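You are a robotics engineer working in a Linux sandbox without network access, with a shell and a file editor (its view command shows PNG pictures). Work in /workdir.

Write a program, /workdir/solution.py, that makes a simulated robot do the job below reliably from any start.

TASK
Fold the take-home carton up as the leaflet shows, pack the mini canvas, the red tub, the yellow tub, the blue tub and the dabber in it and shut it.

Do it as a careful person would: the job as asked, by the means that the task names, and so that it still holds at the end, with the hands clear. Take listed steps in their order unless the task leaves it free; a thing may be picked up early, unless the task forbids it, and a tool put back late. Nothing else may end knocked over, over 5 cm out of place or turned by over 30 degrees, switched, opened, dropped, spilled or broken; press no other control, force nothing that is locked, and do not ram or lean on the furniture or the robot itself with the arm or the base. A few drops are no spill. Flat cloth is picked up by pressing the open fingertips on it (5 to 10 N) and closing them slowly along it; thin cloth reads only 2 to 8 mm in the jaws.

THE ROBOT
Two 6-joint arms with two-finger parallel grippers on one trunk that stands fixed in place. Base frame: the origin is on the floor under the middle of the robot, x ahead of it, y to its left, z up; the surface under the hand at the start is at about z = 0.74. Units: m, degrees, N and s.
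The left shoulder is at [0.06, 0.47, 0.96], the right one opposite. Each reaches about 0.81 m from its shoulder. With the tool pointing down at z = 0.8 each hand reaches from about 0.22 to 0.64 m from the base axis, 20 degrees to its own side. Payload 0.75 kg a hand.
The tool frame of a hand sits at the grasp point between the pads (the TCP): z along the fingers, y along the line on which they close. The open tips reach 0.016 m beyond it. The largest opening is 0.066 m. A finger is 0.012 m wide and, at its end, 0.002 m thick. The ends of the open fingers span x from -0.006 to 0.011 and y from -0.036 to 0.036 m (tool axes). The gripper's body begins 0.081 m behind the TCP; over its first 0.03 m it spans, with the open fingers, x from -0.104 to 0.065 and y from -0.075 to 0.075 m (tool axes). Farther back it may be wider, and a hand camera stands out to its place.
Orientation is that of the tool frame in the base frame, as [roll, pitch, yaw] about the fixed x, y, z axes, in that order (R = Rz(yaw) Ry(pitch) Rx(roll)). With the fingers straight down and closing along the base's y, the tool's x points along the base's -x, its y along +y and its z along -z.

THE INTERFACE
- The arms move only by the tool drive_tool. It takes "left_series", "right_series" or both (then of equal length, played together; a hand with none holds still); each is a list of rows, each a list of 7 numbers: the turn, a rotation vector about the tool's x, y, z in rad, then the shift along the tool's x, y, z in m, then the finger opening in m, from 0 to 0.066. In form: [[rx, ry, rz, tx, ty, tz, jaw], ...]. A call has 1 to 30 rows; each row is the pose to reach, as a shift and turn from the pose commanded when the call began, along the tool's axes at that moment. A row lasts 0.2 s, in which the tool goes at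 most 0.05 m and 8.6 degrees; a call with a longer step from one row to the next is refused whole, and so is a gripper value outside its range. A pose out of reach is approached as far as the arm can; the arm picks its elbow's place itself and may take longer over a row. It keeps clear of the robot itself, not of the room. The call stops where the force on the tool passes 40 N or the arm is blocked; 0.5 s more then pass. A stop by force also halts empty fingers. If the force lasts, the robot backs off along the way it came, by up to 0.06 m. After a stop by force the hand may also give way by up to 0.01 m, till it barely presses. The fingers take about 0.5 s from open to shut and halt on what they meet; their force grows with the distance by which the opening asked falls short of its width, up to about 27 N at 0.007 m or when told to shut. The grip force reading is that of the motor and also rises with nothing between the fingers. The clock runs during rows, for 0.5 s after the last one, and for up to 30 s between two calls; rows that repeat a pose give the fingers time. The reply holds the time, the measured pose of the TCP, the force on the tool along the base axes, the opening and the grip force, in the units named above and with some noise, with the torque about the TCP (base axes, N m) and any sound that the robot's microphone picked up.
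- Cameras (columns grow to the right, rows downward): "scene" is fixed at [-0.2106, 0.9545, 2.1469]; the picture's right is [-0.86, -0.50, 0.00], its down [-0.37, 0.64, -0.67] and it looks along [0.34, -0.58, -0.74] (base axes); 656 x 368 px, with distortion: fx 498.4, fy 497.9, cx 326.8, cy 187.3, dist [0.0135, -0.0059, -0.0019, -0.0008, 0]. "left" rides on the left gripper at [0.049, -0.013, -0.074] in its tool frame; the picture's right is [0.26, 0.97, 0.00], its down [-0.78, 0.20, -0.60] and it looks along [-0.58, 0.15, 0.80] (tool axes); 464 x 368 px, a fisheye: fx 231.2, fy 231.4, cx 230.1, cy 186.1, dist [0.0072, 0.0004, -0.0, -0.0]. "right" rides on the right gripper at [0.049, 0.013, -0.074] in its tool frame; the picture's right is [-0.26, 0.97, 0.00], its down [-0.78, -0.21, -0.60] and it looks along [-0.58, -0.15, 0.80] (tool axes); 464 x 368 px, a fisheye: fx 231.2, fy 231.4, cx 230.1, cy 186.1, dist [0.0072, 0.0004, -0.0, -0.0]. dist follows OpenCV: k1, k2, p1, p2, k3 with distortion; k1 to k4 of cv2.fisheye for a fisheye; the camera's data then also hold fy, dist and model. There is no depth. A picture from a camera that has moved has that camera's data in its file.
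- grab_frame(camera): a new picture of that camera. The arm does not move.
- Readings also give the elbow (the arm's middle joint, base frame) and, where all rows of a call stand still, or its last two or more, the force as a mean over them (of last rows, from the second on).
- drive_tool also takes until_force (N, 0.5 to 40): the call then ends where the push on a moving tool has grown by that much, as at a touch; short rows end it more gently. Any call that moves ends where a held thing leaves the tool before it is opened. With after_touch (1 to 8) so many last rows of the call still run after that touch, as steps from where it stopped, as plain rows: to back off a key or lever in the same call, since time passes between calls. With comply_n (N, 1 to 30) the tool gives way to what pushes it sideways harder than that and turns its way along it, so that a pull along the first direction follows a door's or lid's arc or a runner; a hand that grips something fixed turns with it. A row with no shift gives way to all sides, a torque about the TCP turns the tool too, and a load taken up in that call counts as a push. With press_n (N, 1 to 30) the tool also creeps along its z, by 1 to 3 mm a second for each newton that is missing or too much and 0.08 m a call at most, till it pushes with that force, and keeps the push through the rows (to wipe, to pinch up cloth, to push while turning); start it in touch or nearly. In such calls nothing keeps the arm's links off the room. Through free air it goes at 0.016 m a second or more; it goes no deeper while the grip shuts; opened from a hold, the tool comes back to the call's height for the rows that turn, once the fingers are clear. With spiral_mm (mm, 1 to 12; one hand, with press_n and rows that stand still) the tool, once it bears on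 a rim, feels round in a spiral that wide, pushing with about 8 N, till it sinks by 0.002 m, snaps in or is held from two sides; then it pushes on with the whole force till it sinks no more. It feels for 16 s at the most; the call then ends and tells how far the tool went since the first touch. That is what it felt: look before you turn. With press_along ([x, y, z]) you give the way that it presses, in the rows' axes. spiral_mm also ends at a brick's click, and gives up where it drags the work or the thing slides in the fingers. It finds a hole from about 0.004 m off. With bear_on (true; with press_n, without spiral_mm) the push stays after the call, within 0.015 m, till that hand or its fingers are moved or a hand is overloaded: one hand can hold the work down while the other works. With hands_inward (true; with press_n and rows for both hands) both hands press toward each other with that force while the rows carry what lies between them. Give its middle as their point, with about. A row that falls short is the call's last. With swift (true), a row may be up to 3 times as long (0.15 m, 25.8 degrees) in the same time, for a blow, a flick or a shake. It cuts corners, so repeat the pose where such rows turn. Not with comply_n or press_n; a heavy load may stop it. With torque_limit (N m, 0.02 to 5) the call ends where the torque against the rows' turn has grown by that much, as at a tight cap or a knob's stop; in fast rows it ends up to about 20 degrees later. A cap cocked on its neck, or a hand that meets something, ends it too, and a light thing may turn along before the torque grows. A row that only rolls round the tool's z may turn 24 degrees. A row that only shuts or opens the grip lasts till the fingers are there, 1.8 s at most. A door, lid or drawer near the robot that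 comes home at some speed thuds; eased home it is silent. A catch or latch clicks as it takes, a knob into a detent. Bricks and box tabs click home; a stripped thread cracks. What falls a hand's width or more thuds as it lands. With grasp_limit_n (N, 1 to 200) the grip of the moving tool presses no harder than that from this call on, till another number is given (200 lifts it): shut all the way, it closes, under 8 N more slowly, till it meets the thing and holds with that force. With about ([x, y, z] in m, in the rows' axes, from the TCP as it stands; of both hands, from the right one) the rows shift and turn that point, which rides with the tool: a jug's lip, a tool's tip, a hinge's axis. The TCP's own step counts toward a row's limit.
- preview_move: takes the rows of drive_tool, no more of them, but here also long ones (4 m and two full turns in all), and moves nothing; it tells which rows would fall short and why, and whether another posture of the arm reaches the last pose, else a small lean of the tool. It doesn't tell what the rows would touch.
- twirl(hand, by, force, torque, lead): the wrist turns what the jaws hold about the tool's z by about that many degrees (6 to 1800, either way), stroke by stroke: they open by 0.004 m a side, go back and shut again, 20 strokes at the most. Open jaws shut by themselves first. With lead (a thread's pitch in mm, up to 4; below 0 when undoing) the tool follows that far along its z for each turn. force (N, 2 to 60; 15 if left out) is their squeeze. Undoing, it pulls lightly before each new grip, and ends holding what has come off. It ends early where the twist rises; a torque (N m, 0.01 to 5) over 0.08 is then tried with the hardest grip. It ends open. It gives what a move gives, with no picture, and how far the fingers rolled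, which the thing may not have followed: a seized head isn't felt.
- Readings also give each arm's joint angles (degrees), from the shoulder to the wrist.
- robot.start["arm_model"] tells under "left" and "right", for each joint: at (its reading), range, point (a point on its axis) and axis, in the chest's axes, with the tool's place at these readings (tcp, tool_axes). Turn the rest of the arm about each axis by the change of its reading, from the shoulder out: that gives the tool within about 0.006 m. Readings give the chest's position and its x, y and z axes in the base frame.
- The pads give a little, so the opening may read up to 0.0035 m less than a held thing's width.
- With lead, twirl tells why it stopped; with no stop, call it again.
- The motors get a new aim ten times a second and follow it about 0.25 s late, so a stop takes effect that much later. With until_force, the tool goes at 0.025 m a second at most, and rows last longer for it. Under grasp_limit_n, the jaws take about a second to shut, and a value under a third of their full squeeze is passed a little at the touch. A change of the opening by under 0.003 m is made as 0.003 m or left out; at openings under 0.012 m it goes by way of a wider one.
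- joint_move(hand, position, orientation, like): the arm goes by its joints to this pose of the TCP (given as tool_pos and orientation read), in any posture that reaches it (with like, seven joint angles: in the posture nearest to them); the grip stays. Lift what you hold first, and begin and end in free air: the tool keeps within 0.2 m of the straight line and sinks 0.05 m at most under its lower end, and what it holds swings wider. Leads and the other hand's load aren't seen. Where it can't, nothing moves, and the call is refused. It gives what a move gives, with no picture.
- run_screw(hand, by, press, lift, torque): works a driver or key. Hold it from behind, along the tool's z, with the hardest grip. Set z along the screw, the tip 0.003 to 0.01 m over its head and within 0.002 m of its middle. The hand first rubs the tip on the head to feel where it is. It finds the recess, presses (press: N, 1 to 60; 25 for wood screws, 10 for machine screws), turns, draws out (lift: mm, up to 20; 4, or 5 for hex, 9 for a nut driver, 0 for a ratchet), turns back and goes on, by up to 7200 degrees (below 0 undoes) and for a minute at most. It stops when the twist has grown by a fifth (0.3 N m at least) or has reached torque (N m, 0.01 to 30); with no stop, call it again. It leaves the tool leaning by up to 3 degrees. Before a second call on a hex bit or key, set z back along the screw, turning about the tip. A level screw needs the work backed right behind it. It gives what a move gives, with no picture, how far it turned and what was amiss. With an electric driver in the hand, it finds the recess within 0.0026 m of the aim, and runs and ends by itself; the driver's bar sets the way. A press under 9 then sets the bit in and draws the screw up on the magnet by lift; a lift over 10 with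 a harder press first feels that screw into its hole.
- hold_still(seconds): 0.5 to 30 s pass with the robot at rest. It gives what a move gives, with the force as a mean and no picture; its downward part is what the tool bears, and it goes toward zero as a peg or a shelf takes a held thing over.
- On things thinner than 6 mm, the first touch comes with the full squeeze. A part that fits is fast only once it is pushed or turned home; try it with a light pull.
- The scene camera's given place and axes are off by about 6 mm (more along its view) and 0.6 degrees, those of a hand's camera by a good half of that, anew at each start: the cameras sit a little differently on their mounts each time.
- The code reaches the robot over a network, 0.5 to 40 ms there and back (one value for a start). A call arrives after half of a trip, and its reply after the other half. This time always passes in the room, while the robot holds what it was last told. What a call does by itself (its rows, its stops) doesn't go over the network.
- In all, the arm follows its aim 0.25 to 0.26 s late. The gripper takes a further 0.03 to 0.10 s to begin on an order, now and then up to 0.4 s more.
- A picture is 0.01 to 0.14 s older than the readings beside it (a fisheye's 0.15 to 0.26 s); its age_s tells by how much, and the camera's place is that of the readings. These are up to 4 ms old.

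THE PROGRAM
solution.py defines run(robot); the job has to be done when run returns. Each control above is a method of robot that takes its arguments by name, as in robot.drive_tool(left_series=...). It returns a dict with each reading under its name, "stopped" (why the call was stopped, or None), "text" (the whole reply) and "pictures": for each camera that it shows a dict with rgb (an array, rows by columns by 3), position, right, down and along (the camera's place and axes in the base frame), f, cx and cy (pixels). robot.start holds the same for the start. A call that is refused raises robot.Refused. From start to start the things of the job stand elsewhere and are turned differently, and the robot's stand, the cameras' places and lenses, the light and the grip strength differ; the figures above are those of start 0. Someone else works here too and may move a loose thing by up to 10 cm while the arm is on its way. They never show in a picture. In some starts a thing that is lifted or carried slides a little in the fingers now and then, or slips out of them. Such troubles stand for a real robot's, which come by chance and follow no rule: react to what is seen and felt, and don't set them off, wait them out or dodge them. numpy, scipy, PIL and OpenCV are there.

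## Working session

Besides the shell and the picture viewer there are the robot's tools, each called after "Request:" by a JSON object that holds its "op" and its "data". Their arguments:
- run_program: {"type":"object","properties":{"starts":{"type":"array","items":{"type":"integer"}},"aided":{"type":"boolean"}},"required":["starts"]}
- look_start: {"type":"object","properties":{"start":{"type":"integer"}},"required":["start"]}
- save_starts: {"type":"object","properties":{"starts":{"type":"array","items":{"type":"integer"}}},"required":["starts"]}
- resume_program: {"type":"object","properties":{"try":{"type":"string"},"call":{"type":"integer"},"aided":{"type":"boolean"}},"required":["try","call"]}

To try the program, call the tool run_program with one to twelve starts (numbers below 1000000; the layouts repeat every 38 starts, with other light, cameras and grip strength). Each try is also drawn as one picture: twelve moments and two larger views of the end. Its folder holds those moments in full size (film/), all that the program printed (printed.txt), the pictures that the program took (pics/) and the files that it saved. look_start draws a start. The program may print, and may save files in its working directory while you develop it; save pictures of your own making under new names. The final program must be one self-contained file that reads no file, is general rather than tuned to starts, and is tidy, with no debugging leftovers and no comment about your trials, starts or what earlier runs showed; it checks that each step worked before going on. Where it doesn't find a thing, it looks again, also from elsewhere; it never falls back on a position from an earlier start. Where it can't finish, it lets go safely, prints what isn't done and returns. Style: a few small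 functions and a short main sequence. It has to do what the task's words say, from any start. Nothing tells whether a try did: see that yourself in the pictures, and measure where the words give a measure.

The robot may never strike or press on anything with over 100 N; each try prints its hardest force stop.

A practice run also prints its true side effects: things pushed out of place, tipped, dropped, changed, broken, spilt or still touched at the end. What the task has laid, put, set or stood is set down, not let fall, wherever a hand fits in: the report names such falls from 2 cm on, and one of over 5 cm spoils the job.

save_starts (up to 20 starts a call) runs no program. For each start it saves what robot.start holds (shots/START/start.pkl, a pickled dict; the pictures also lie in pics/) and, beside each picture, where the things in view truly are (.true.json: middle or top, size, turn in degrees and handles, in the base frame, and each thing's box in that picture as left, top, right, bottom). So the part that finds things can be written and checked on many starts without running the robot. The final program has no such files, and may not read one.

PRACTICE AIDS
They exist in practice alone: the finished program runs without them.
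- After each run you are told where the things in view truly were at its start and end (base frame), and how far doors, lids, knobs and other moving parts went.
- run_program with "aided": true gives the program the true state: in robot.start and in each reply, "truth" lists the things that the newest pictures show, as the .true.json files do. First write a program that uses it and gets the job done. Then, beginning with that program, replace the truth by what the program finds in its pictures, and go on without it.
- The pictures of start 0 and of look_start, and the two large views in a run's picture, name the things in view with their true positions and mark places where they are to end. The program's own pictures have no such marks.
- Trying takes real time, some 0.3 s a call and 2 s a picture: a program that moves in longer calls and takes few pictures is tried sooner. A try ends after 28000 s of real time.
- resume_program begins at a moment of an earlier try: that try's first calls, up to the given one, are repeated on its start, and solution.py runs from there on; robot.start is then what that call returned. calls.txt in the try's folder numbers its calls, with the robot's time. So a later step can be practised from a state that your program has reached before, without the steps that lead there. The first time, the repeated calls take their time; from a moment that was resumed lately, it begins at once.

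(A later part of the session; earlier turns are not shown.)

View /workdir/scratch/l.png

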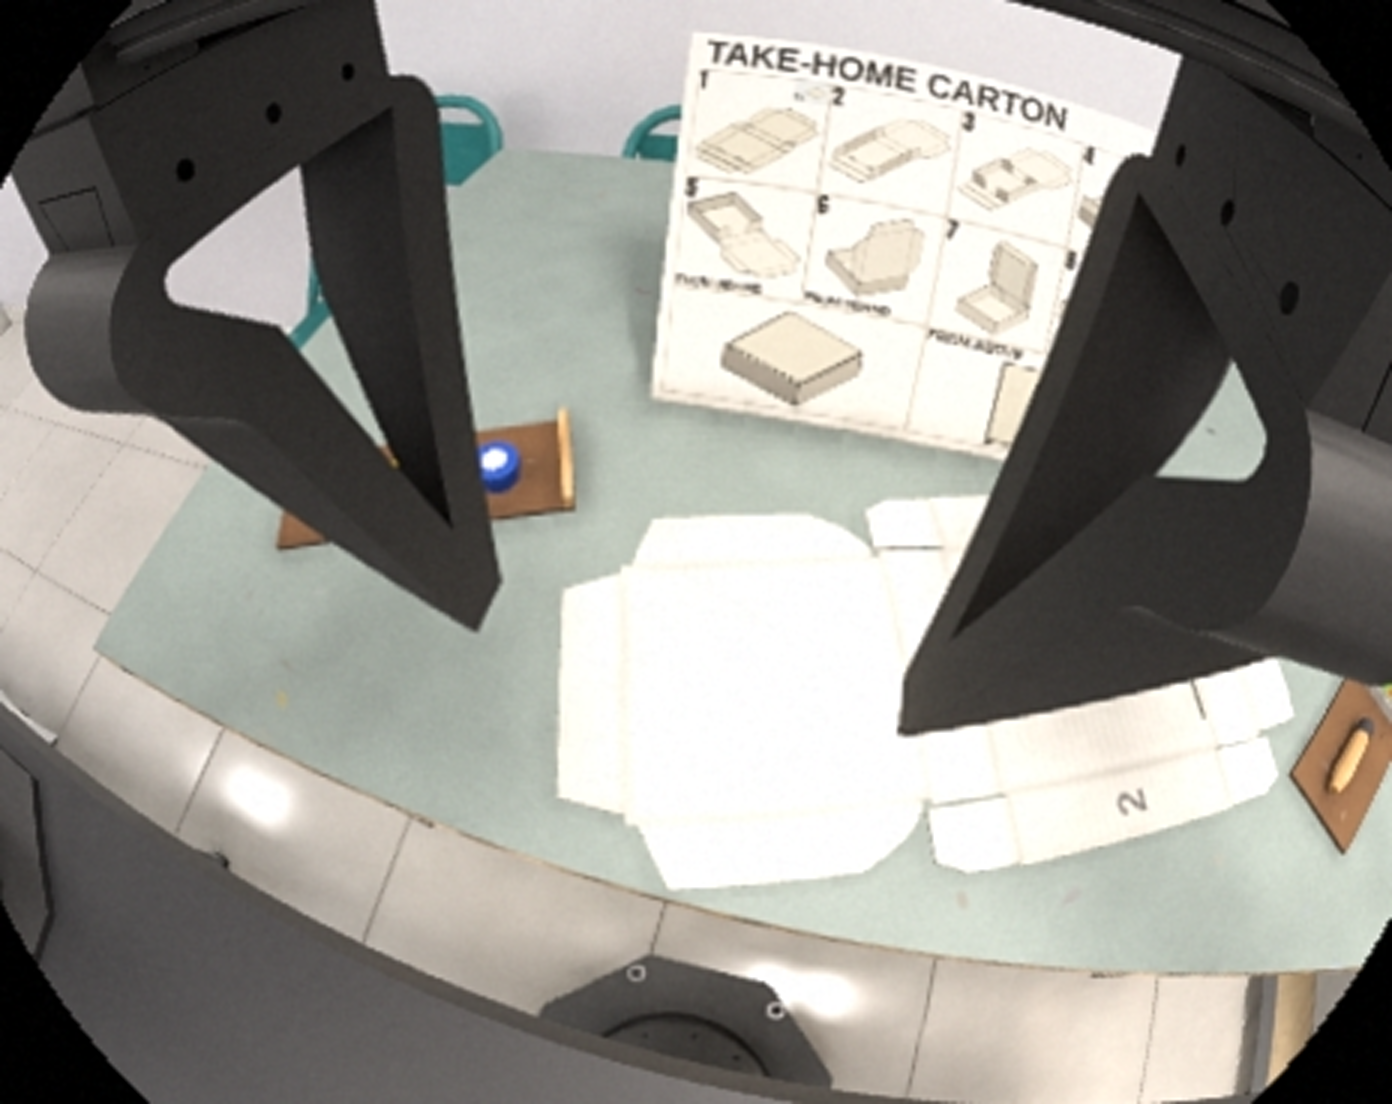

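```bash
cd /workdir; cat src/05_track.py src/06_find.py
```

```text
# ---------------------------------------------------------------- Keeping track of the carton

# An arm's errors are each joint's play, which changes with every move, each joint's lasting offset, and a lasting shift.
PLAY = np.radians([0.12, 0.12, 0.08, 0.2, 0.3, 0.15])
LASTING = np.r_[np.radians([0.7, 0.5, 0.6, 2.2, 1.6, 2]), 0.0022, 0.0022, 0.002]
DRIFT = 0.015


def by_errors(hand, q):
    """The tool's turn and shift for each of an arm's errors."""
    J = jacobian(hand, q)
    return np.c_[J, J, np.eye(6, 3, -3)]


class Belief:
    """A Kalman filter over the carton's pose, its crease angles and the errors of both arms."""
    ANGLES, ARM = slice(6, 20), {'left': slice(20, 35), 'right': slice(35, 50)}

    def __init__(self):
        self.start, self.x = on_table(0, 0, 0), np.zeros(50)
        self.P = np.diag(np.square([0.003] * 20 + [*PLAY, *LASTING] * 2))
        self.views, self.score, self.edges, self.found = None, 0., np.zeros(len(NAMES)), np.zeros(len(NAMES))

    @property
    def share(self): return self.found.sum() / (self.edges.sum() + 5)
    def carton(self): return turned(self.start, self.x[:3], self.x[3:6])
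    def angles(self): return dict(zip(HINGES, np.degrees(self.x[self.ANGLES])))
    def frames(self): return self.carton() @ np.array([*fold(self.angles()).values()])
    def loosen(self, part, sd): self.P[part, part] += np.diag(np.square(sd))

    def stir(self, hand, share):
        """Allows for a move that has changed this share of an arm's play."""
        kept = np.ones_like(self.x)
        kept[self.ARM[hand]][:6] = np.sqrt(1 - share)
        self.x, self.P = self.x * kept, self.P * np.outer(kept, kept)
        self.loosen(self.ARM[hand], np.sqrt(share) * np.r_[PLAY, DRIFT * LASTING])

    def points(self):
        frames = self.frames()[EDGE_PANEL]
        return np.einsum('nij,nj->ni', frames[:, :3, :3], EDGE_POINT) + frames[:, :3, 3]

    def anew(self, parts=(), values=(), sds=()):
        """A copy with some parts of the state set afresh."""
        new = Belief()
        new.start, new.x, new.P = self.start, self.x.copy(), self.P.copy()
        for i, value, sd in zip(parts, values, sds):
            new.P[i, :] = new.P[:, i] = 0
            new.x[i], new.P[i, i] = value, sd ** 2
        return new

    def guessing(self, angles, sd=7):
        return self.anew([6 + HINGES.index(name) for name in angles], np.radians([*angles.values()]), [np.radians(sd)] * len(angles))

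    def jostled(self, shift):
        """A copy in which the carton may have been pushed by about this much."""
        new = self.anew()
        new.loosen(slice(2, 5), [5 * shift, shift, shift])
        return new

    def placed(self, T, shift=0.012, turn=3):
        """A copy in which the carton lies flat on the table within about this much of a pose."""
        new = self.anew(range(6), [0] * 6, [0.003, 0.003, np.radians(turn), shift, shift, 0.0003])
        new.start = on_table(*T[:2, 3], yaw_of(T))
        return new

    def true_tool(self, hand, T, q, sense=1):
        """Where a tool that is read at T really is; with sense -1, the reverse."""
        error = sense * by_errors(hand, q) @ self.x[self.ARM[hand]]
        return turned(T, error[:3], error[3:])

    def eye(self, view):
        return self.true_tool(view.hand, view.read, view.q) @ view.camera.mount

    def sight(self, view):
        """The edges in view: pixel, normal, kind (face, far side of a cut, fold, flat crease), whether they lie against the
        table, the derivative of their shift by the state, their panel and their weight."""
        frames, eye, project = self.frames(), self.eye(view), view.camera.project
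        R, top, crease = frames[EDGE_PANEL, :3, :3], EDGE_POINT[:, 2] > 0, EDGE_CREASE >= 0
        bend = np.where(crease, self.x[5 + EDGE_CREASE], 0)
        out, up = np.einsum('nij,nj->ni', R, EDGE_OUT), R[:, :, 2] * np.where(top, 1, -1)[:, None]
        p = self.points() - out * (top * np.tan(np.clip(bend, 0, 2.1) / 2) * CARD / 2)[:, None]
        uv, far = project(p, eye), norm(eye[:3, 3] - p)
        face, cut = (((eye[:3, 3] - p) * normal).sum(1) / far > 0.05 for normal in (up, out))
        k = np.flatnonzero((face | cut & ~crease) & (uv > 3).all(1) & (uv < np.subtract(view.rgb.shape[1::-1], 4)).all(1) & (p[:, 2] > TABLE_Z - 0.02))
        k = k[view.fingers[uv[k, 1].astype(int), uv[k, 0].astype(int)] == 0]
        hits = panel_hits(frames, eye[:3, 3], p[k])
        for own in (EDGE_PANEL, np.where(crease, EDGE_CREASE, EDGE_PANEL)):
            hits[own[k], np.arange(len(k))] = np.inf
        clear = hits.min(0) > 1 - 0.0005 / far[k]
        k, backed = k[clear], np.isfinite(hits.min(0)[clear])
        p, uv, face, cut, crease, bend, out, up = (a[k] for a in (p, uv, face, cut, crease, bend, out, up))
        by_shift = np.stack([(project(p + 1e-4 * e, eye) - uv) / 1e-4 for e in np.eye(3)], -1)
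        along = np.einsum('nij,nj->ni', by_shift, np.cross(up, out))
        normal = along[:, ::-1] * [1, -1] / norm(along)[:, None]
        normal *= np.sign(np.einsum('ni,nij,nj->n', normal, by_shift, np.where(face[:, None], out, up)))[:, None]
        g = np.einsum('ni,nij->nj', normal, by_shift)
        J = np.zeros((len(k), len(self.x)))
        J[:, :6] = np.c_[np.cross(p - frames[0, :3, 3], g), g]
        for j, name in enumerate(HINGES):
            J[:, 6 + j] = MOVED_BY[EDGE_PANEL[k], j] * (np.cross(p - apply(frames[j + 1], PANELS[name][1]), g) @ frames[j + 1, :3, :3] @ PANELS[name][2])
        J[:, self.ARM[view.hand]] = -np.c_[np.cross(p - view.read[:3, 3], g), g] @ by_errors(view.hand, view.q)
        kind = np.where(crease, np.where(abs(bend) < 0.45, 3, 2), np.where(face, np.where(cut | ~backed, 0, 2), 1))
        thin = abs((g * up).sum(1)) * CARD < 2.5
        outline = ~backed & (kind != 3) & (~cut | crease | thin & (p[:, 2] > TABLE_Z + 0.015))
        weight = np.clip(norm(along) / 800, 0, 1) * ~(thin & (kind == 1)) * np.array([1, 0.5, 0.5, 0.25])[kind]
        return [a[weight > 0] for a in (uv, normal, kind, outline, J, EDGE_PANEL[k], weight)]

    def fitted(self, view, offset=0., doubts=(1, 0.6, 0.35, 0.2)):
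        """A copy that is fitted to a picture, with each panel's edges in view, those that were found, and a score to compare guesses by."""
        new, info = self.anew(), np.linalg.inv(self.P)
        new.x += offset
        for doubt in (*doubts, 0.12, 0.07, 0.04, 0, 0):
            uv, normal, kind, outline, J, panel, weight = new.sight(view)
            if len(uv) < 15:
                return self.anew()
            sd = np.clip(doubt * np.sqrt(((J @ self.P) * J).sum(1)), 0, 20) + 0.8
            d, strength, hidden = view.edge_profiles(uv, normal, kind, outline, int(min(40, 2.5 * np.percentile(sd, 90))))
            before, after = np.roll(strength, 1, 1), np.roll(strength, -1, 1)
            likely = ((strength >= before) & (strength > after) & (abs(d) < d[-1])) * np.clip((strength - 0.012) / 0.08, 0, 1) * (1 + strength)
            at = d + (d[1] - d[0]) * np.clip((after - before) / (2 * (2 * strength - before - after) + 1e-6), -0.5, 0.5)
            weight, change = weight * ~hidden, np.zeros_like(self.x)
            for _ in range(4):
                pull = likely * np.exp(-0.5 * ((at - (J @ change)[:, None]) / sd[:, None]) ** 2)
                total = pull.sum(1)
                trust = weight / (total + 0.15) / (2 * sd) ** 2
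                A = J.T @ (J * (trust * total)[:, None]) + info
                change = np.linalg.solve(A, J.T @ (trust * (pull * at).sum(1)) - info @ (new.x - self.x))
            new.x += change
        P, moved = np.linalg.inv(A), new.x - self.x
        new.edges, new.found = (np.bincount(panel, part, len(NAMES)) for part in (weight, weight * (total > 0.15)))
        new.P, new.score = (P + P.T) / 2, (1.7 * new.found - 0.7 * new.edges).sum() - 0.5 * moved @ info @ moved
        new.debug = uv, normal, kind, hidden, total, (pull * at).sum(1) / (total + 1e-9) #dev
        return new

    def refitted(self, view):
        """The card's parallel edges look alike, so a poor fit is tried again with the carton shifted each way."""
        fit = self.fitted(view)
        shifts = [np.r_[STILL, k * axis, np.zeros(44)] for axis in fit.carton().T[:2, :3] for k in (-0.01, 0.01) if fit.share < 0.78]
        return max([fit] + [self.fitted(view, fit.x - self.x + shift, (0.35, 0.2)) for shift in shifts], key=lambda belief: belief.score)

    def seeing(self, views, with_care=False):
        """A copy that is fitted to those of the pictures that bear it out."""
        new, fits = self.anew(), []
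        for view in views:
            fits.append(new.refitted(view) if with_care else new.fitted(view))
            new = fits[-1] if fits[-1].share > 0.45 else new
        new.views = views
        new.score, new.edges, new.found = (sum(parts) for parts in zip(*((fit.score, fit.edges, fit.found) for fit in fits)))
        new.fits = " ".join(f"{fit.share:.2f}x{fit.edges.sum():.0f}" for fit in fits) #dev
        return new

    def mended(self, views, fixed):
        """This fitted belief, or a clearly better one with other angles for the panels that fit worst."""
        best, lack = self, (self.edges - 1.3 * self.found) * [name in HINGES and name not in fixed for name in NAMES]
        for i in [i for i in lack.argsort()[:-3:-1] if lack[i] > 3]:
            name, angle = NAMES[i], best.angles()[NAMES[i]]
            guesses = [{name: angle + more} for more in (0, -14, 14, -30, 30, -48, 60, 90) if -25 < angle + more < 115 or not more]
            guesses += [dict(front=front, top=top, inner=2) for front in (12, 32, 52) for top in (5, 28, 55, 80) if name == 'inner']
            same, *others = (best.guessing(guess, 6).seeing(views) for guess in guesses)
            rivals = [rival for rival in others if rival.found[i] > max(same.found[i] + 4, 0.75 * rival.edges[i]) and rival.score > same.score + 6]
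            best = max(rivals, key=lambda belief: belief.score, default=same if same.found[i] > best.found[i] + 4 else best)
        return best


# ---------------------------------------------------------------- Finding things by their colours

# By how much redder (a), yellower (b) and brighter (v) than the table they are, in logarithms.
COLOURS = dict(table=lambda a, b, v: (abs(a) < .035) & (abs(b) < .08) & (v < .3),
               card=lambda a, b, v: ((a > .04) | (v > .3)) & (a < .18) & (abs(b) < .16),
               laden_board=lambda a, b, v: (a > .2) | (abs(b) > .13),
               wood=lambda a, b, v: (a > .2) & (a < .55) & (b > .15) & (b < .65) & (v > -.36),
               dark=lambda a, b, v: (a < .2) & (abs(b) < .25) & (v < -.45),
               red=lambda a, b, v: a > .62,
               yellow=lambda a, b, v: (a > -.02) & (a < .5) & (b > .45) & (b > .3 + 1.1 * a),
               blue=lambda a, b, v: (a < .12) & (b < -.33),
               sky=lambda a, b, v: (a < .06) & (b < -.09 + np.clip(v, 0, .13)) & (b > -.42) & (v > -.2),
               grass=lambda a, b, v: (a < .17) & (b > .35))


def prism(outline, low, high): return np.array([(x, y, z) for x, y in outline for z in (low, high)]) / 1000
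def block(x0, x1, y0, y1, low, high): return prism(itertools.product((x0, x1), (y0, y1)), low, high)
def carton_shape(angles): return [('card', apply(F, prism(PANELS[name][3] * 1000, 0, CARD * 1000))) for name, F in fold(angles).items()]


TUB = prism([(18 * cosd(a), 18 * sind(a)) for a in range(0, 360, 30)], 0, 20)
BOARD = block(-120, 120, -45, 45, 0, 6)
BOARD_HULL = hull(BOARD[::2, :2])
SHAPES = {'mini canvas': [('sky', block(-35, 35, 4, 25, 16, 16)), ('grass', block(-35, 35, -25, 2, 16, 16))],
          'red tub': [('red', TUB)], 'yellow tub': [('yellow', TUB)], 'blue tub': [('blue', TUB)],
          'dabber': [('wood', block(-45, 24, -7.5, 7.5, 8.5, 8.5)), ('dark', block(26, 45, -8, 8, 8.5, 8.5))]}


def table_tint(views):
    """The table's colour in one camera: the greener of the plain greys ahead."""
    ahead, found = np.array([*itertools.product(np.arange(0.36, 0.75, 0.006), np.arange(-0.6, 0.6, 0.006), [TABLE_Z])]), []
    for view in views:
        uv = view.camera.project(ahead, view.eye)
        u, v = uv[norm(uv - view.camera.centre) < 175].astype(int).T
        colour = cv2.blur(view.log, (3, 3))[v, u]
        colour = colour[(colour.min(1) > 4.2) & (np.ptp(colour, axis=1) < 0.4)]
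        green = colour[:, 1] - colour[:, 0]
        found.append(colour[green.argsort()[int(0.6 * len(green)):]])
    colour = np.vstack(found)
    return np.median(colour - colour.mean(1, keepdims=True), 0)


def evidence(view, colour):
    """For each pixel 1 where it has this colour, -1 where it has another and 0 where that can't be told."""
    c = cv2.GaussianBlur(view.log, (0, 0), 0.8) - view.camera.tint
    a, b, v = c[..., 0] - c[..., 1], c[..., 1] - c[..., 2], c.mean(2)
    table = COLOURS['table'](a, b, 0) & (view.blind == 0) & (view.rgb.max(2) < 240)
    v = v - np.median(v[table] if table.sum() > 2000 else v[view.blind == 0] - 0.3)
    unknown = (view.fingers > 0) | COLOURS['dark'](a, b, v + 0.25) & (colour != 'dark')
    return np.where(unknown, 0, 2. * COLOURS[colour](a, b, v) - 1).astype(np.float32)


def plan_view(view, colour, centre, cells, size):
    """The evidence for a colour as it falls on the level plane through centre; rows run along x."""
    k = np.arange(-cells, cells + 1) * size
    uv = view.camera.project(centre + np.stack(np.broadcast_arrays(k[:, None], k, 0.), -1), view.eye).astype(np.float32)
    return cv2.remap(evidence(view, colour), uv[..., 0], uv[..., 1], cv2.INTER_LINEAR)


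def find(views, shape, near, reach, yaws, size):
    """Where on the level of near a shape's coloured parts match these views best: a score of up to 1, and the pose."""
    points, colours = np.vstack([part for _, part in shape]), {colour for colour, _ in shape}
    centre, cells = near + Z * np.median(points[:, 2]), int(reach / size)
    half = int((norm(points[:, :2]).max() + 0.6 * np.ptp(points[:, 2])) / size) + 8
    plans, best = [{colour: plan_view(view, colour, centre, cells + half, size) for colour in colours} for view in views], (-np.inf, None)
    for yaw in yaws:
        sums = dict.fromkeys(colours, 0)
        for view, plan in zip(views, plans):
            eye, masks = view.eye[:3, 3], {colour: np.zeros((2 * half + 1,) * 2, np.float32) for colour in colours}
            for colour, part in shape:
                rays = part @ rot(Z, yaw).T + near - eye
                cast = (eye - centre + rays * (centre[2] - eye[2]) / np.minimum(rays[:, 2:], -0.02)) / size + half
                cv2.fillConvexPoly(masks[colour], cv2.convexHull((cast[:, 1::-1] * 16).astype(np.int32)), 1, shift=4)
            whole = np.max([*masks.values()], 0)
            around = cv2.dilate(whole, np.ones((11, 11))) - whole
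            for colour, mask in masks.items():
                sums[colour] += np.array([cv2.matchTemplate(seen, area / (area.sum() + 1e-3), cv2.TM_CCORR)
                                          for area in (mask, around) for seen in (np.maximum(plan[colour], 0), abs(plan[colour]))])
        each = [hit / (seen + 0.15) - (spilt + 0.05) / (seen_around + 0.1) for hit, seen, spilt, seen_around in sums.values()]
        score = (np.mean(each, 0) + np.min(each, 0)) / 2
        if score.max() > best[0]:
            i, j = np.unravel_index(score.argmax(), score.shape)
            best = score.max(), pose(rot(Z, yaw), near + size * np.array([i - cells, j - cells, 0]))
    return best


def table_edge(views):
    """How far ahead the table begins."""
    rows = sum(plan_view(view, 'table', np.array([0.3, 0, TABLE_Z]), 125, 0.004) for view in views).sum(1)
    return 0.3 + (np.convolve(rows, [1] * 6 + [-1] * 6, 'same')[90:150].argmax() - 35.5) * 0.004
```

```bash
cd /workdir; cat src/07_rig.py; cat dev/lab2.py; cat b.sh r.sh g.sh scratch/sum.sh
```

```text
# ---------------------------------------------------------------- Moving the soft arms
# A row is a true pose of the tool, a finger opening and the force with which the hand is to push there.

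STIFFNESS = np.radians([58, 175, 150, 60, 37, 10])
FRICTION = np.array([0.2, 0.85, 0.5, 0.6, 0.35, 0.75])
SAG = np.array([0, -0.25, 0.1, 0, 0, 0])
DEAD_WEIGHT = 5.
STAND = np.array([0.177, 0.836])  # x and z of the front top edge of the robot's own stand
PARK = {hand: pose(downward(Y), [0.33, 0, 0.93] + 0.33 * OUTWARD[hand]) for hand in HANDS}


def strained(hand, T, push):
    """The pose that has to be commanded for a push at T."""
    q = solve(hand, T)
    return chain(hand, q + push @ jacobian(hand, q)[3:] / STIFFNESS)[0]


class Arm:
    """One arm's readings and commands."""

    def __init__(self, hand, reply):
        self.hand, self.jaw, self.load, self.adrift = hand, OPEN, None, False
        self.take(reply)
        self.restart()

    def take(self, reply):
        turn, place, joints, force, self.gap, self.grip = (
            reply[f'{self.hand}_{key}'] for key in ('orientation', 'tool_pos', 'joint angles', 'wrist_force', 'finger_gap', 'grasp_force'))
        self.read = pose(Rotation.from_euler('xyz', turn, degrees=True).as_matrix(), place)
        self.q, self.force = np.delete(joints, 2) * SENSE[self.hand], np.array(force)

    def restart(self):
        self.command, self.goal, self.aimed, self.push = self.read, self.read, self.q, STILL
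        self.slack, self.trim = np.zeros(6), np.zeros(6)

    def opening(self):
        return self.jaw if self.load else OPEN

    def catch_up(self, share=1., most=2):
        """Adds to the next commands what the arm has fallen short by."""
        J = jacobian(self.hand, self.q) * np.repeat([0.1, 1], 3)[:, None]
        miss = np.r_[0.1 * turn_between(self.read, self.goal), (self.goal - self.read)[:3, 3]]
        short = np.degrees(np.linalg.solve(J.T @ J + 1e-4 * np.eye(6), J.T @ miss))
        self.trim, self.aimed = self.trim + np.clip(share * short, -most, most), self.aimed - short

    def order(self, T, push):
        """The pose to command so that the arm comes to T, in spite of its friction, while it pushes with this force."""
        q = np.clip(self.aimed + (solve(self.hand, T) - self.aimed + 180) % 360 - 180, *JOINT_RANGE)
        self.slack = np.clip(self.slack + (q - self.aimed) / 0.3, -1, 1)
        self.aimed, self.goal, self.push = q, T, push
        give = self.slack * FRICTION + SAG + self.trim + push @ jacobian(self.hand, q)[3:] / STIFFNESS
        return chain(self.hand, np.clip(q + give, *JOINT_RANGE))[0]


def way_points(starts, goals):
    """Even steps from one set of poses to another, turning as the joints would."""
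    ends = {hand: (starts[hand], T, solve(hand, starts[hand]), solve(hand, T)) for hand, T in goals.items()}
    size = max(max(abs(q1 - q0).max() / 18, norm((B - A)[:3, 3]) / 0.07, norm(turn_between(A, B)) / 0.3) for A, B, q0, q1 in ends.values())
    return [{hand: pose(chain(hand, q0 + (q1 - q0) * t)[0][:3, :3], (A + (B - A) * t)[:3, 3]) for hand, (A, B, q0, q1) in ends.items()}
            for t in np.linspace(0, 1, int(size + 1.95))[1:]]


def self_room(centres, radii, beside):
    """The least distance in mm from some spheres to the robot's stand and to the spheres of the other arm."""
    gaps = [(norm(centres[:, None] - others) - sizes).min(1) - 0.015 for others, sizes in beside]
    return 1000 * (np.min([norm(np.clip(centres[:, [0, 2]] - STAND, 0, None)), *gaps], 0) - radii).min()


class Rig:
    """The robot, and what is known of the things in front of it."""

    def __init__(self, robot):
        self.robot, self.belief = robot, Belief()
        self.arm = {hand: Arm(hand, robot.start) for hand in HANDS}
        self.camera = {hand: Camera(robot.start['pictures'][hand], arm.read, arm.gap) for hand, arm in self.arm.items()}
        self.near_edge, self.far_edge, self.boards, self.things, self.inside = 0., 0.615, [], {}, {}
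        self.clicks, self.locked, self.outcomes = 0, {}, []
        self.doing, self.tried, self.bars = None, collections.Counter(), {}

    def tool(self, hand): return self.belief.true_tool(hand, self.arm[hand].read, self.arm[hand].q)
    def wanted(self, hand): return self.belief.true_tool(hand, self.arm[hand].goal, self.arm[hand].aimed)
    def as_read(self, hand, T): return self.belief.true_tool(hand, T, solve(hand, T), -1)
    def as_commanded(self, hand, row): return balls(hand, strained(hand, self.as_read(hand, row[0]), row[2]))
    def angle(self, *names): return sum(self.belief.angles()[name] for name in names)
    def wait(self, seconds): self.take(self.robot.hold_still(seconds=seconds))

    def take(self, reply):
        """Notes a reply. The tabs' clicks tell that the tray is locked; an arm's play changes as it moves."""
        self.clicks += sum(line.count('click') for line in reply['text'].split('\n') if 'heard' in line)
        if self.clicks >= len(SLOTS):
            self.locked = TRAY
        for hand, arm in self.arm.items():
            before = arm.q
            arm.take(reply)
            self.belief.stir(hand, min(0.5, abs(arm.q - before).max() / 40))

    def views(self, hands):
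        time.sleep(0.25)
        return [View(self.robot.grab_frame(camera=hand)['pictures'][hand]['rgb'], self.camera[hand], self.arm[hand]) for hand in hands]

    def adopt(self, views, beliefs):
        """Takes over the one of these beliefs that fits the views best, if it fits at all."""
        likeliest = max(beliefs, key=lambda belief: belief.seeing(views).score) if len(beliefs) > 1 else beliefs[0]
        best = likeliest.seeing(views, with_care=True)
        self.told(views, beliefs, best) #dev
        if best.share > 0.5:
            self.belief = best
        for view in views:
            view.eye = self.belief.eye(view)
        return self.belief is best

    def check(self, *hands, guesses=({},), shift=0.002):
        """Looks at the carton, which may have been pushed by about shift, and will only go on if it is recognised."""
        views = self.views(hands)
        for doubt in (shift, 0.01 + shift):
            self.adopt(views, [self.belief.jostled(doubt).guessing(guess) for guess in guesses])
            if self.belief.views is views and self.belief.share > 0.65:
                break
        if self.belief.views is not views:
            raise Upset('the carton does not look as expected')

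    def room(self, hand, T, panels=(), beside=()):
        """The least distance in mm from an arm to the table, the leaflet, these panels, the boards, the robot's stand and the other arm."""
        centres, radii = balls(hand, T)
        x, y, z = centres.T
        gaps = [z - TABLE_Z, np.maximum(self.far_edge + 0.36 * (z - TABLE_Z) - x, abs(y) - 0.22)]
        for frame, bounds in zip(panels, HULLS):
            p = apply(inv(frame), centres)
            gaps.append(np.hypot(np.clip(beyond(bounds, p), 0, None), p[:, 2]))
        return min(1000 * (np.min(gaps, 0) - radii).min(), self.off_boards(centres, radii), self_room(centres, radii, beside))

    def off_boards(self, points, radii=0.):
        """The least distance in mm from these points or spheres to the boards and what lies on them."""
        gaps = [np.maximum(beyond(BOARD_HULL, apply(inv(board), points)), points[:, 2] - TABLE_Z - 0.026) - radii for board in self.boards]
        return 1000 * np.min(gaps, initial=1)

    def send(self, rows, **options):
        """Plays rows of commanded pose and opening, split so that no step and no call is too long."""
        even, limit = {hand: [] for hand in rows}, 3 if options.get('swift') else 1
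        for step in zip(*(zip([(self.arm[hand].command,)] + series, series) for hand, series in rows.items())):
            count = int(max(max(norm((b[0] - a[0])[:3, 3]) / 0.049, norm(turn_between(a[0], b[0])) / 0.148) for a, b in step) / limit) + 1
            for hand, (a, b) in zip(rows, step):
                even[hand] += [(between(a[0], b[0], (i + 1) / count), b[1]) for i in range(count)]
        while even[hand]:
            done = self.play({hand: series[:30] for hand, series in even.items()}, options)
            rest = {hand: series[done:] for hand, series in even.items()}
            if done < min(30, len(even[hand])):
                return self.send(rest, **options)
            even = rest

    def play(self, rows, options):
        """Makes one call and returns how many rows it took. Card that slips from the fingers ends a call, but is no upset."""
        call = {}
        for hand, series in rows.items():
            arm = self.arm[hand]
            local = [(inv(arm.command) @ T, float(np.clip(jaw, 0, OPEN))) for T, jaw in series]
            call[hand + '_series'] = [[*Rotation.from_matrix(T[:3, :3]).as_rotvec().tolist(), *T[:3, 3].tolist(), jaw] for T, jaw in local]
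        try:
            reply = self.robot.drive_tool(**call, **options)
        except self.robot.Refused as refusal:
            raise Upset(refusal) from None
        self.take(reply)
        slipped, fell_short = re.search(r'row (\d+).*left the tool', reply['stopped'] or ''), 'out of reach' in reply['text']
        cut_short = reply['stopped'] or fell_short
        self.tried['fell short'] += fell_short
        for arm in self.arm.values():
            arm.adrift |= bool(cut_short)
        for hand, series in rows.items():
            arm = self.arm[hand]
            arm.command, arm.jaw = arm.read if slipped else series[-1][0], series[-1][1]
        if slipped and not any(arm.load for arm in self.arm.values()):
            return int(slipped[1]) - 1
        if cut_short:
            for hand in rows:
                self.arm[hand].restart()
            raise Upset(reply['stopped'] or 'a pose was out of reach')
        return len(series)

    def drive(self, plans, step=0.03, turn=7., jaws_first=False, **options):
        """Takes each hand through its rows, all together and in even steps. In a row without a pose the hand stays."""
        rows, knots = {hand: [] for hand in plans}, []
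        jaws_first = jaws_first and any(abs(plan[0][1] - self.arm[hand].jaw) > 0.008 for hand, plan in plans.items())
        for hand, plan in plans.items():
            arm = self.arm[hand]
            rows[hand] += [(arm.command, plan[0][1])] * bool(jaws_first)
            line = [(arm.goal, plan[0][1] if jaws_first else arm.jaw, arm.push)]
            line += [(arm.goal if T is None else self.as_read(hand, T), jaw, push) for T, jaw, push in plan]
            knots.append(zip(line, line[1:]))
        for ends in zip(*knots):
            count = int(max(max(norm((b[0] - a[0])[:3, 3]) / step, np.degrees(norm(turn_between(a[0], b[0]))) / turn) for a, b in ends)) + 1
            for (hand, (a, b)), t in itertools.product(zip(plans, ends), np.arange(1, count + 1) / count):
                rows[hand].append((self.arm[hand].order(between(a[0], b[0], t), a[2] + (b[2] - a[2]) * t), a[1] + (b[1] - a[1]) * t))
        self.send(rows, **options)

    def enter(self, rows, within=0.002):
        """Brings hands exactly to these rows, which lie in free air."""
        grip = {} if any(self.arm[hand].load for hand in rows) else dict(grasp_limit_n=200)
        self.drive({hand: [row] for hand, row in rows.items()}, jaws_first=True, **grip)
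        off = [hand for hand, row in rows.items() if norm(apply(row[0], TIP) - apply(self.tool(hand), TIP)) > within
               or norm(turn_between(self.tool(hand), row[0])) > 15 * within]
        for hand in off:
            self.arm[hand].catch_up()
        if off:
            self.drive({hand: [rows[hand]] for hand in off})

    def above(self, T, height):
        """A pose raised by at least height in mm, and so far that open fingers clear the card even if the arm sags."""
        card = self.belief.points()
        lacking = [card[norm(card[:, :2] - tip[:2]) < 0.04, 2].max(initial=0) + 0.03 - tip[2] for tip in fingertips(T, OPEN)]
        return raised(T, max(height, 1000 * max(lacking)))

    def travel(self, goals):
        """Up, across and down through free air, as high and as wide of the other hand as it takes. A hand without a goal parks."""
        goals, starts = {**PARK, **goals}, {hand: self.wanted(hand) for hand in HANDS}
        card, panels = self.belief.points(), self.belief.frames()

        def aloft(hand, T, higher, wider):
            line = np.linspace(apply(starts[hand], TIP), apply(goals[hand], TIP), 12)
            ceiling = card[norm(card[:, None, :2] - line[:, :2]).min(1) < 0.07, 2].max(initial=0.795) + 0.035 + higher
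            return shifted(T, Z * max(0, ceiling - apply(T, TIP)[2]) + wider * OUTWARD[hand])

        routes = []
        for detour in ((0, 0), (0, 0.04), (0.04, 0), (0.04, 0.04), (0.04, 0.09), (0.09, 0.09)):
            up, over = ({hand: aloft(hand, T, *detour) for hand, T in poses.items()} for poses in (starts, goals))
            across = way_points(up, over)
            play = min((self.room(hand, at[hand], panels, [balls(other(hand), at[other(hand)])]) for at in across[:-1] for hand in HANDS), default=99)
            routes.append((play, way_points(starts, up) + across + way_points(over, goals) if len(across) > 1 else way_points(starts, goals)))
            if play > 8:
                break
        route = max(routes, key=lambda option: option[0])[1] or [goals]
        for arm in self.arm.values():
            arm.trim = np.zeros(6)
        self.drive({hand: [(at[hand], arm.opening(), STILL) for at in route] for hand, arm in self.arm.items()}, 0.1, 22, swift=True)
        self.fall_in()

    def withdraw(self, hands=HANDS):
        """Lifts hands straight off the work and opens them."""
        plans = {}
        for hand in hands:
            arm, T = self.arm[hand], self.wanted(hand)
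            clear = self.above(T, 0)
            top = raised(clear, max(0, 1000 * (TABLE_Z + 0.1 - apply(clear, TIP)[2])))
            if (top - T)[2, 3] > 0.004 or arm.jaw < arm.opening():
                arm.trim = np.zeros(6)
                plans[hand] = [(between(T, clear, 0.15), arm.jaw, STILL), (clear, arm.jaw, STILL), (top, arm.opening(), STILL)]
        if plans:
            self.drive(plans, 0.045)

    def retreat(self):
        """Lets go of the card and lifts one hand after the other after an upset."""
        for aside in (0, 0.04, 0.04, 0.04):
            try:
                for hand in sorted(HANDS, key=lambda hand: -apply(self.tool(hand), TIP)[2]):
                    arm, T = self.arm[hand], self.tool(hand)
                    jaw = arm.jaw if arm.load or arm.gap < 0.0015 else max(arm.jaw, arm.gap + 0.016)
                    top = shifted(raised(T, max(15, 1000 * (0.87 - T[2, 3]))), aside * (X * (T[0, 3] < 0.34) + 0.4 * OUTWARD[hand]))
                    arm.trim = np.zeros(6)
                    self.drive({hand: [(at, jaw, STILL) for at in (T, T, raised(T, 15), top)]})
                break
            except Upset:
                continue
        self.fall_in()

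    def fall_in(self):
        """Rows count from the pose last commanded, which a call that was cut short leaves in doubt. A move by the joints sets it anew,
        but without allowing for the arm's weight."""
        for hand in [hand for hand, arm in self.arm.items() if arm.adrift]:
            arm, q = self.arm[hand], np.clip(solve(hand, self.arm[hand].read), *JOINT_RANGE)
            T = chain(hand, q)[0]
            turn, like = Rotation.from_matrix(T[:3, :3]).as_euler('xyz', degrees=True), np.insert(q * SENSE[hand], 2, 0)
            try:
                self.take(self.robot.joint_move(hand=hand, position=T[:3, 3].tolist(), orientation=turn.tolist(), like=like.tolist()))
            except self.robot.Refused:
                print('REFUSED joint_move', hand) #dev
                continue
            arm.restart()
            arm.command, arm.adrift = strained(hand, T, -DEAD_WEIGHT * Z), False




# ================================================================ development harness
import builtins, pickle, traceback
np.set_printoptions(suppress=True, linewidth=200)
SIM = globals().get('SIM'); OPT = globals().get('OPT', {})
if not SIM:
    _LOG = open('log.txt', 'w')
    def print(*a): builtins.print(*a, file=_LOG); _LOG.flush()
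NICE = {'left side':'sideL','right side':'sideR','left front ear':'fearL','right front ear':'fearR','left back ear':'bearL','right back ear':'bearR','front wall':'front','wall top':'top','inner wall':'inner','back wall':'back','lid':'lid','lid flap':'flap','left lid wing':'wingL','right lid wing':'wingR'}
VIEW = dict(az=-100, el=15, width=.45)
def _bel(b): return {k: v for k, v in b.__dict__.items() if k not in ('debug', 'views')}
def _revive(cls, d): o = cls.__new__(cls); o.__dict__.update(d); return o
class Counted:
    def __init__(s, robot, n=0): s._r = robot; s.n = n; s.start = robot.start; s.Refused = robot.Refused; s.rig = None; s.states = {}; s.clock = 0
    def __getattr__(s, name):
        def call(**kw):
            s.n += 1; r = getattr(s._r, name)(**kw); s.clock = r.get('clock', s.clock)
            if s.rig: s.rig.note(r)
            if name == 'grab_frame' and s.rig: s.rig.seen.update(s.rig.fresh)
            return r
        return call
class Lab(Rig):
    def __init__(s, robot):
        s.truth = {}; s.fresh = set(); s.seen = set(); s.said = {}; s.moan = None; s.step = 0; s.last_fit = ''; super().__init__(robot); s.note(robot.start); robot.rig = s
    def note(s, r):
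        if r.get('truth'): s.fresh = set()
        for t in r.get('truth') or []:
            n = t['name'].replace('take-home ', '').replace('carton ', ''); n = NICE.get(n, n); s.truth[n] = t; s.fresh.add(n)
    def take(s, r):
        super().take(r)
        extra = [l for l in r['text'].split('\n') if l and not l.startswith(('left_', 'right_', 'clock', 'chest', 'stops so far', 'left joints', 'right joints'))]
        if extra or r['stopped']:
            m = ' '.join(extra or [r['stopped']]).replace(', approached as far as the arm can', '').replace('(the readings are from after the stop)', '').replace('the commanded pose is now the measured one', '')[:170]; key = ''.join(c for c in m if c.isalpha())
            if key != s.moan: print('   !!', s.robot.n, m)
            s.moan = key
        if SIM and SIM.hits: print('   !! hits', s.robot.n, SIM.hits); SIM.hits = {}
    def views(s, hands):
        s.seen = set(); return super().views(hands)
    def keep(s, views, beliefs, tag):
        if SIM: return OPT.get('looks') and SIM.frames.extend(cv2.resize(v.rgb, OPT['view']['size']) for v in views)
        pics = [dict(cam=v.hand, jpg=cv2.imencode('.jpg', v.rgb, [cv2.IMWRITE_JPEG_QUALITY, 93])[1], read=v.read, q=v.q, gap=s.arm[v.hand].gap, camera=v.camera.__dict__) for v in views]
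        pickle.dump(dict(n=s.robot.n, tag=tag, doing=s.doing, pics=pics, beliefs=[_bel(b) for b in beliefs], truth={n: s.truth[n] for n in s.seen}), open('log.pkl', 'ab'))
    def really(s, name, view):
        s.keep([view], [s.belief], name); t = s.truth.get(name) if name in s.seen else None
        return f"true {t['centre']} {t['yaw']}" if t else ''
    def errors(s, b):
        out = {n: b.angles()[n] - s.truth[n]['now'] for n in HINGES if n in s.seen}
        if 'carton' in s.seen:
            t = s.truth['carton']; C = b.carton(); out.update(mm=1000 * norm(C[:2, 3] - t['centre'][:2]), yaw=yaw_of(C) - t['yaw'])
        return out
    def told(s, views, beliefs, best):
        s.keep(views, beliefs, 'look'); e = s.errors(best)
        print(f" see {s.robot.n} {''.join(v.hand[0] for v in views)} {best.share:.2f} {best.fits}", ' '.join(f'{n}{v:+.0f}' for n, v in e.items() if abs(v) > (3.5 if n != 'mm' else 7)))
        if best.share > .5:
            wrong = {n: s.truth[n]['now'] for n in HINGES if abs(e.get(n, 0)) > 20}
            if wrong or e.get('mm', 0) > 25: print('WRONG', s.robot.n, {n: round(v) for n, v in e.items() if abs(v) > 20})
            if wrong and OPT.get('mend'): best.__dict__.update({k: v for k, v in best.guessing(wrong, 3).__dict__.items() if k in 'xP'})
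    def report(s):
        a = s.belief.angles(); C = s.belief.carton(); was = s.__dict__.setdefault('reported', {}); out = []
        for n in HINGES:
            t = s.truth.get(n, {}).get('now', np.nan) if n in s.seen else np.nan
            if abs(a[n] - was.get(n, 0)) > 4 or abs(a[n] - t) > 6: out.append(f'{n}={a[n]:.0f}({t:.0f})'); was[n] = a[n]
        print(f'  -> {s.robot.n} t={s.robot.clock:.0f}', C[:2, 3].round(3), round(yaw_of(C)), *out)
    def state(s, tag, *hands, view=None, both=0):
        if not OPT.get('log', 1): return
        C = s.belief.carton(); out = f' #{s.robot.n} {tag}'
        for h in hands:
            a = s.arm[h]
            if h != hands[0] and not both: out += f' | hold {norm(a.force):.0f}'; continue
            out += f" | {h[0]} {(apply(inv(C) @ s.tool(h), TIP) * 1000).round(0)} e{(C[:3, :3].T @ (a.read - a.goal)[:3, 3] * 1000).round(0)} F{(C[:3, :3].T @ a.force).round(0)} gap {a.gap * 1000:.1f}/{a.grip:.0f}"
        new = {n: s.truth[n]['now'] for n in HINGES if n in s.fresh and abs(s.truth[n]['now'] - s.said.get(n, 0)) > 1.6}; s.said.update(new)
        t = s.truth.get('carton'); out += ' | ' + ' '.join(f'{n}={v:.0f}' for n, v in new.items()) + (f" | {t['centre']} {t['yaw']} {t['tilt']}" if t else '')
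        print(out.replace('. ', ' ').replace('.]', ']').replace('  ', ' ').replace('[ ', '['))
        if SIM and OPT.get('touch'): print('      ', SIM.touch())
        if SIM and OPT.get('view'): SIM.view(**{**VIEW, **OPT['view']}, tag=tag)
def mark(g, step):
    late = not isinstance(step, str) and g.robot.clock > OPT.get('until', 1e9)
    if not isinstance(step, str): g.step = [any(x is step for x in st) for st in STAGES].index(True); step = step.name
    if OPT.get('upto') == step or late: raise KeyboardInterrupt
    print(f'== mark {g.robot.n} {step}')
    d = {k: v for k, v in g.__dict__.items() if k not in ('robot', 'arm', 'belief', 'camera', 'bars')}
    d['done'] = [(x.what, x.name) for x, v in g.bars.items() if v == x.keep]
    d.update(arm={h: dict(a.__dict__, load=a.load and tuple(a.load)) for h, a in g.arm.items()}, camera={h: c.__dict__ for h, c in g.camera.items()}, belief=_bel(g.belief))
    if SIM: return pickle.dump((SIM.state(), pickle.dumps(d)), open(f"/workdir/scratch/marks/{OPT.get('id', 'a')}{g.robot.n}.pkl", 'wb'))
    g.robot.states[g.robot.n] = pickle.dumps(d); pickle.dump(g.robot.states, open('states.pkl', 'wb'))
def _grown(d):
    if len(d['x']) == 50: return d
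    b = Belief(); at = [*range(20), *range(26, 35), *range(41, 50)]; b.x[at] = d['x']; b.P[np.ix_(at, at)] = d['P']; return dict(d, x=b.x, P=b.P)
def _rig(r):
    st = globals().get('RESUME')
    if not st: return Lab(r)
    d = pickle.loads(st[1]); g = _revive(Lab, d); g.arm = {h: _revive(Arm, dict({'adrift': False, **a}, load=a['load'] and Load(*a['load']))) for h, a in d['arm'].items()}
    g.camera = {h: _revive(Camera, c) for h, c in d['camera'].items()}; g.belief = _revive(Belief, dict(_grown(d['belief']), views=None)); g.robot = r; r.rig = g; r.n = st[0]
    g.bars = {x: x.keep for st in STAGES for x in st if (x.what, x.name) in d.get('done', [])}
    return g
def run(robot):
    g = _rig(Counted(robot))
    try:
        if 'main' in globals(): main(g)
        else:
            if not globals().get('RESUME'):
                if SIM and OPT.get('first'):
                    g.step = [any(x.name == OPT['first'] for x in st) for st in STAGES].index(True); setup(g)
                    g.bars = {x: -99 for x in itertools.takewhile(lambda x: x.name != OPT['first'], STAGES[g.step])}
                else: survey(g)
            for k, stage in list(enumerate(STAGES))[g.step:]:
                if k: g.locked = TRAY
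                if k == 3 and OPT.get('nopack'): continue
                work_through(g, [x for x in stage if g.bars.get(x) != -99]); print('DONE', k, round(g.robot.clock))
            print('FINISHED')
    except KeyboardInterrupt: mark(g, 'end'); return g
    except (GaveUp, Upset) as why: print('GAVEUP', why)
    except Exception: print('ERROR', traceback.format_exc())
    mark(g, 'end'); stand_back(g)
    if not SIM: g.robot.grab_frame(camera='scene')
    return g
def setup(g):
    t = g.truth['carton']; g.belief = g.belief.placed(on_table(*t['centre'][:2], t['yaw']), .003, 1).guessing({n: g.truth[n]['now'] for n in HINGES}, 2); g.near_edge = SIM.P['edge']
    g.boards = [on_table(x, y, yaw + 90) for x, y, yaw in SIM.P['boards'] or []]
    views = views_from(g, STATIONS[1])
    for hand, camera in g.camera.items(): camera.tint = table_tint([view for view in views if view.hand == hand])
    g.adopt(views, [g.belief])
#!/bin/bash
# b.sh "OPT dict" [extra dev files]: development build
cd /workdir; O=${1:-"{}"}; shift; { cat src/[01]*.py; echo; echo "OPT = $O"; cat dev/lab2.py; for f in "$@"; do cat dev/$f; done; } > solution.py; python3 -m py_compile solution.py
#!/bin/bash
# r.sh try call "OPT" files...
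T=$1; N=$2; shift 2; /workdir/b.sh "$@"
python3 - <<PY
import pickle,glob
S=pickle.load(open(sorted(glob.glob('/workdir/runs/$T*'))[0]+'/states.pkl','rb'))
open('/workdir/solution.py','a').write('\nRESUME=($N,%r)\n'%S[$N])
PY
#!/bin/bash
# very brief log
W=${W:-400} ./f.sh runs/$1/log.txt | sed 's/stopped in row [0-9]* //; s/the force on the tool passed its limit/F/; s/(the readings[^)]*)//; s/; the commanded pose is now the measured one//; s/np.float64//g; s/ hand)/)/; s/\[ */[/; s/  */ /g; s/0\.\([0-9][0-9][0-9]\)/.\1/g; s/start_flap/sf/; s/^ACT //; s/fold_ear/fe/; s/the carton does not look as expected/UNEXP/' | grep -v '^ *!! [0-9]* .*F at\|^ board' | sed 's/^ here \([^;]*\);.*/ here \1/' | cut -c1-${C:-130}
#!/bin/bash
cd /workdir
for r in runs/$1_start*; do echo "== $r fin=$(grep -c FINISHED $r/log.txt) $(tail -3 $r/log.txt | grep -o 'mark [0-9]*') $(grep -c '^MOVE' $r/log.txt) moves; $(grep '^ACT' $r/log.txt | awk '{k=$2"-"$3; if($3=="tub"||$3=="canvas")k=$2"-"$4; c[k]++} END{for(k in c) if(c[k]>1) printf "%s×%d ",k,c[k]}')"; awk '/^ACT|^MOVE/{a=$0} /^UPSET|thud|^GAVEUP|^ERROR|^REFUSED/{print "   " a " :: " $0}' $r/log.txt | cut -c1-150; done
```

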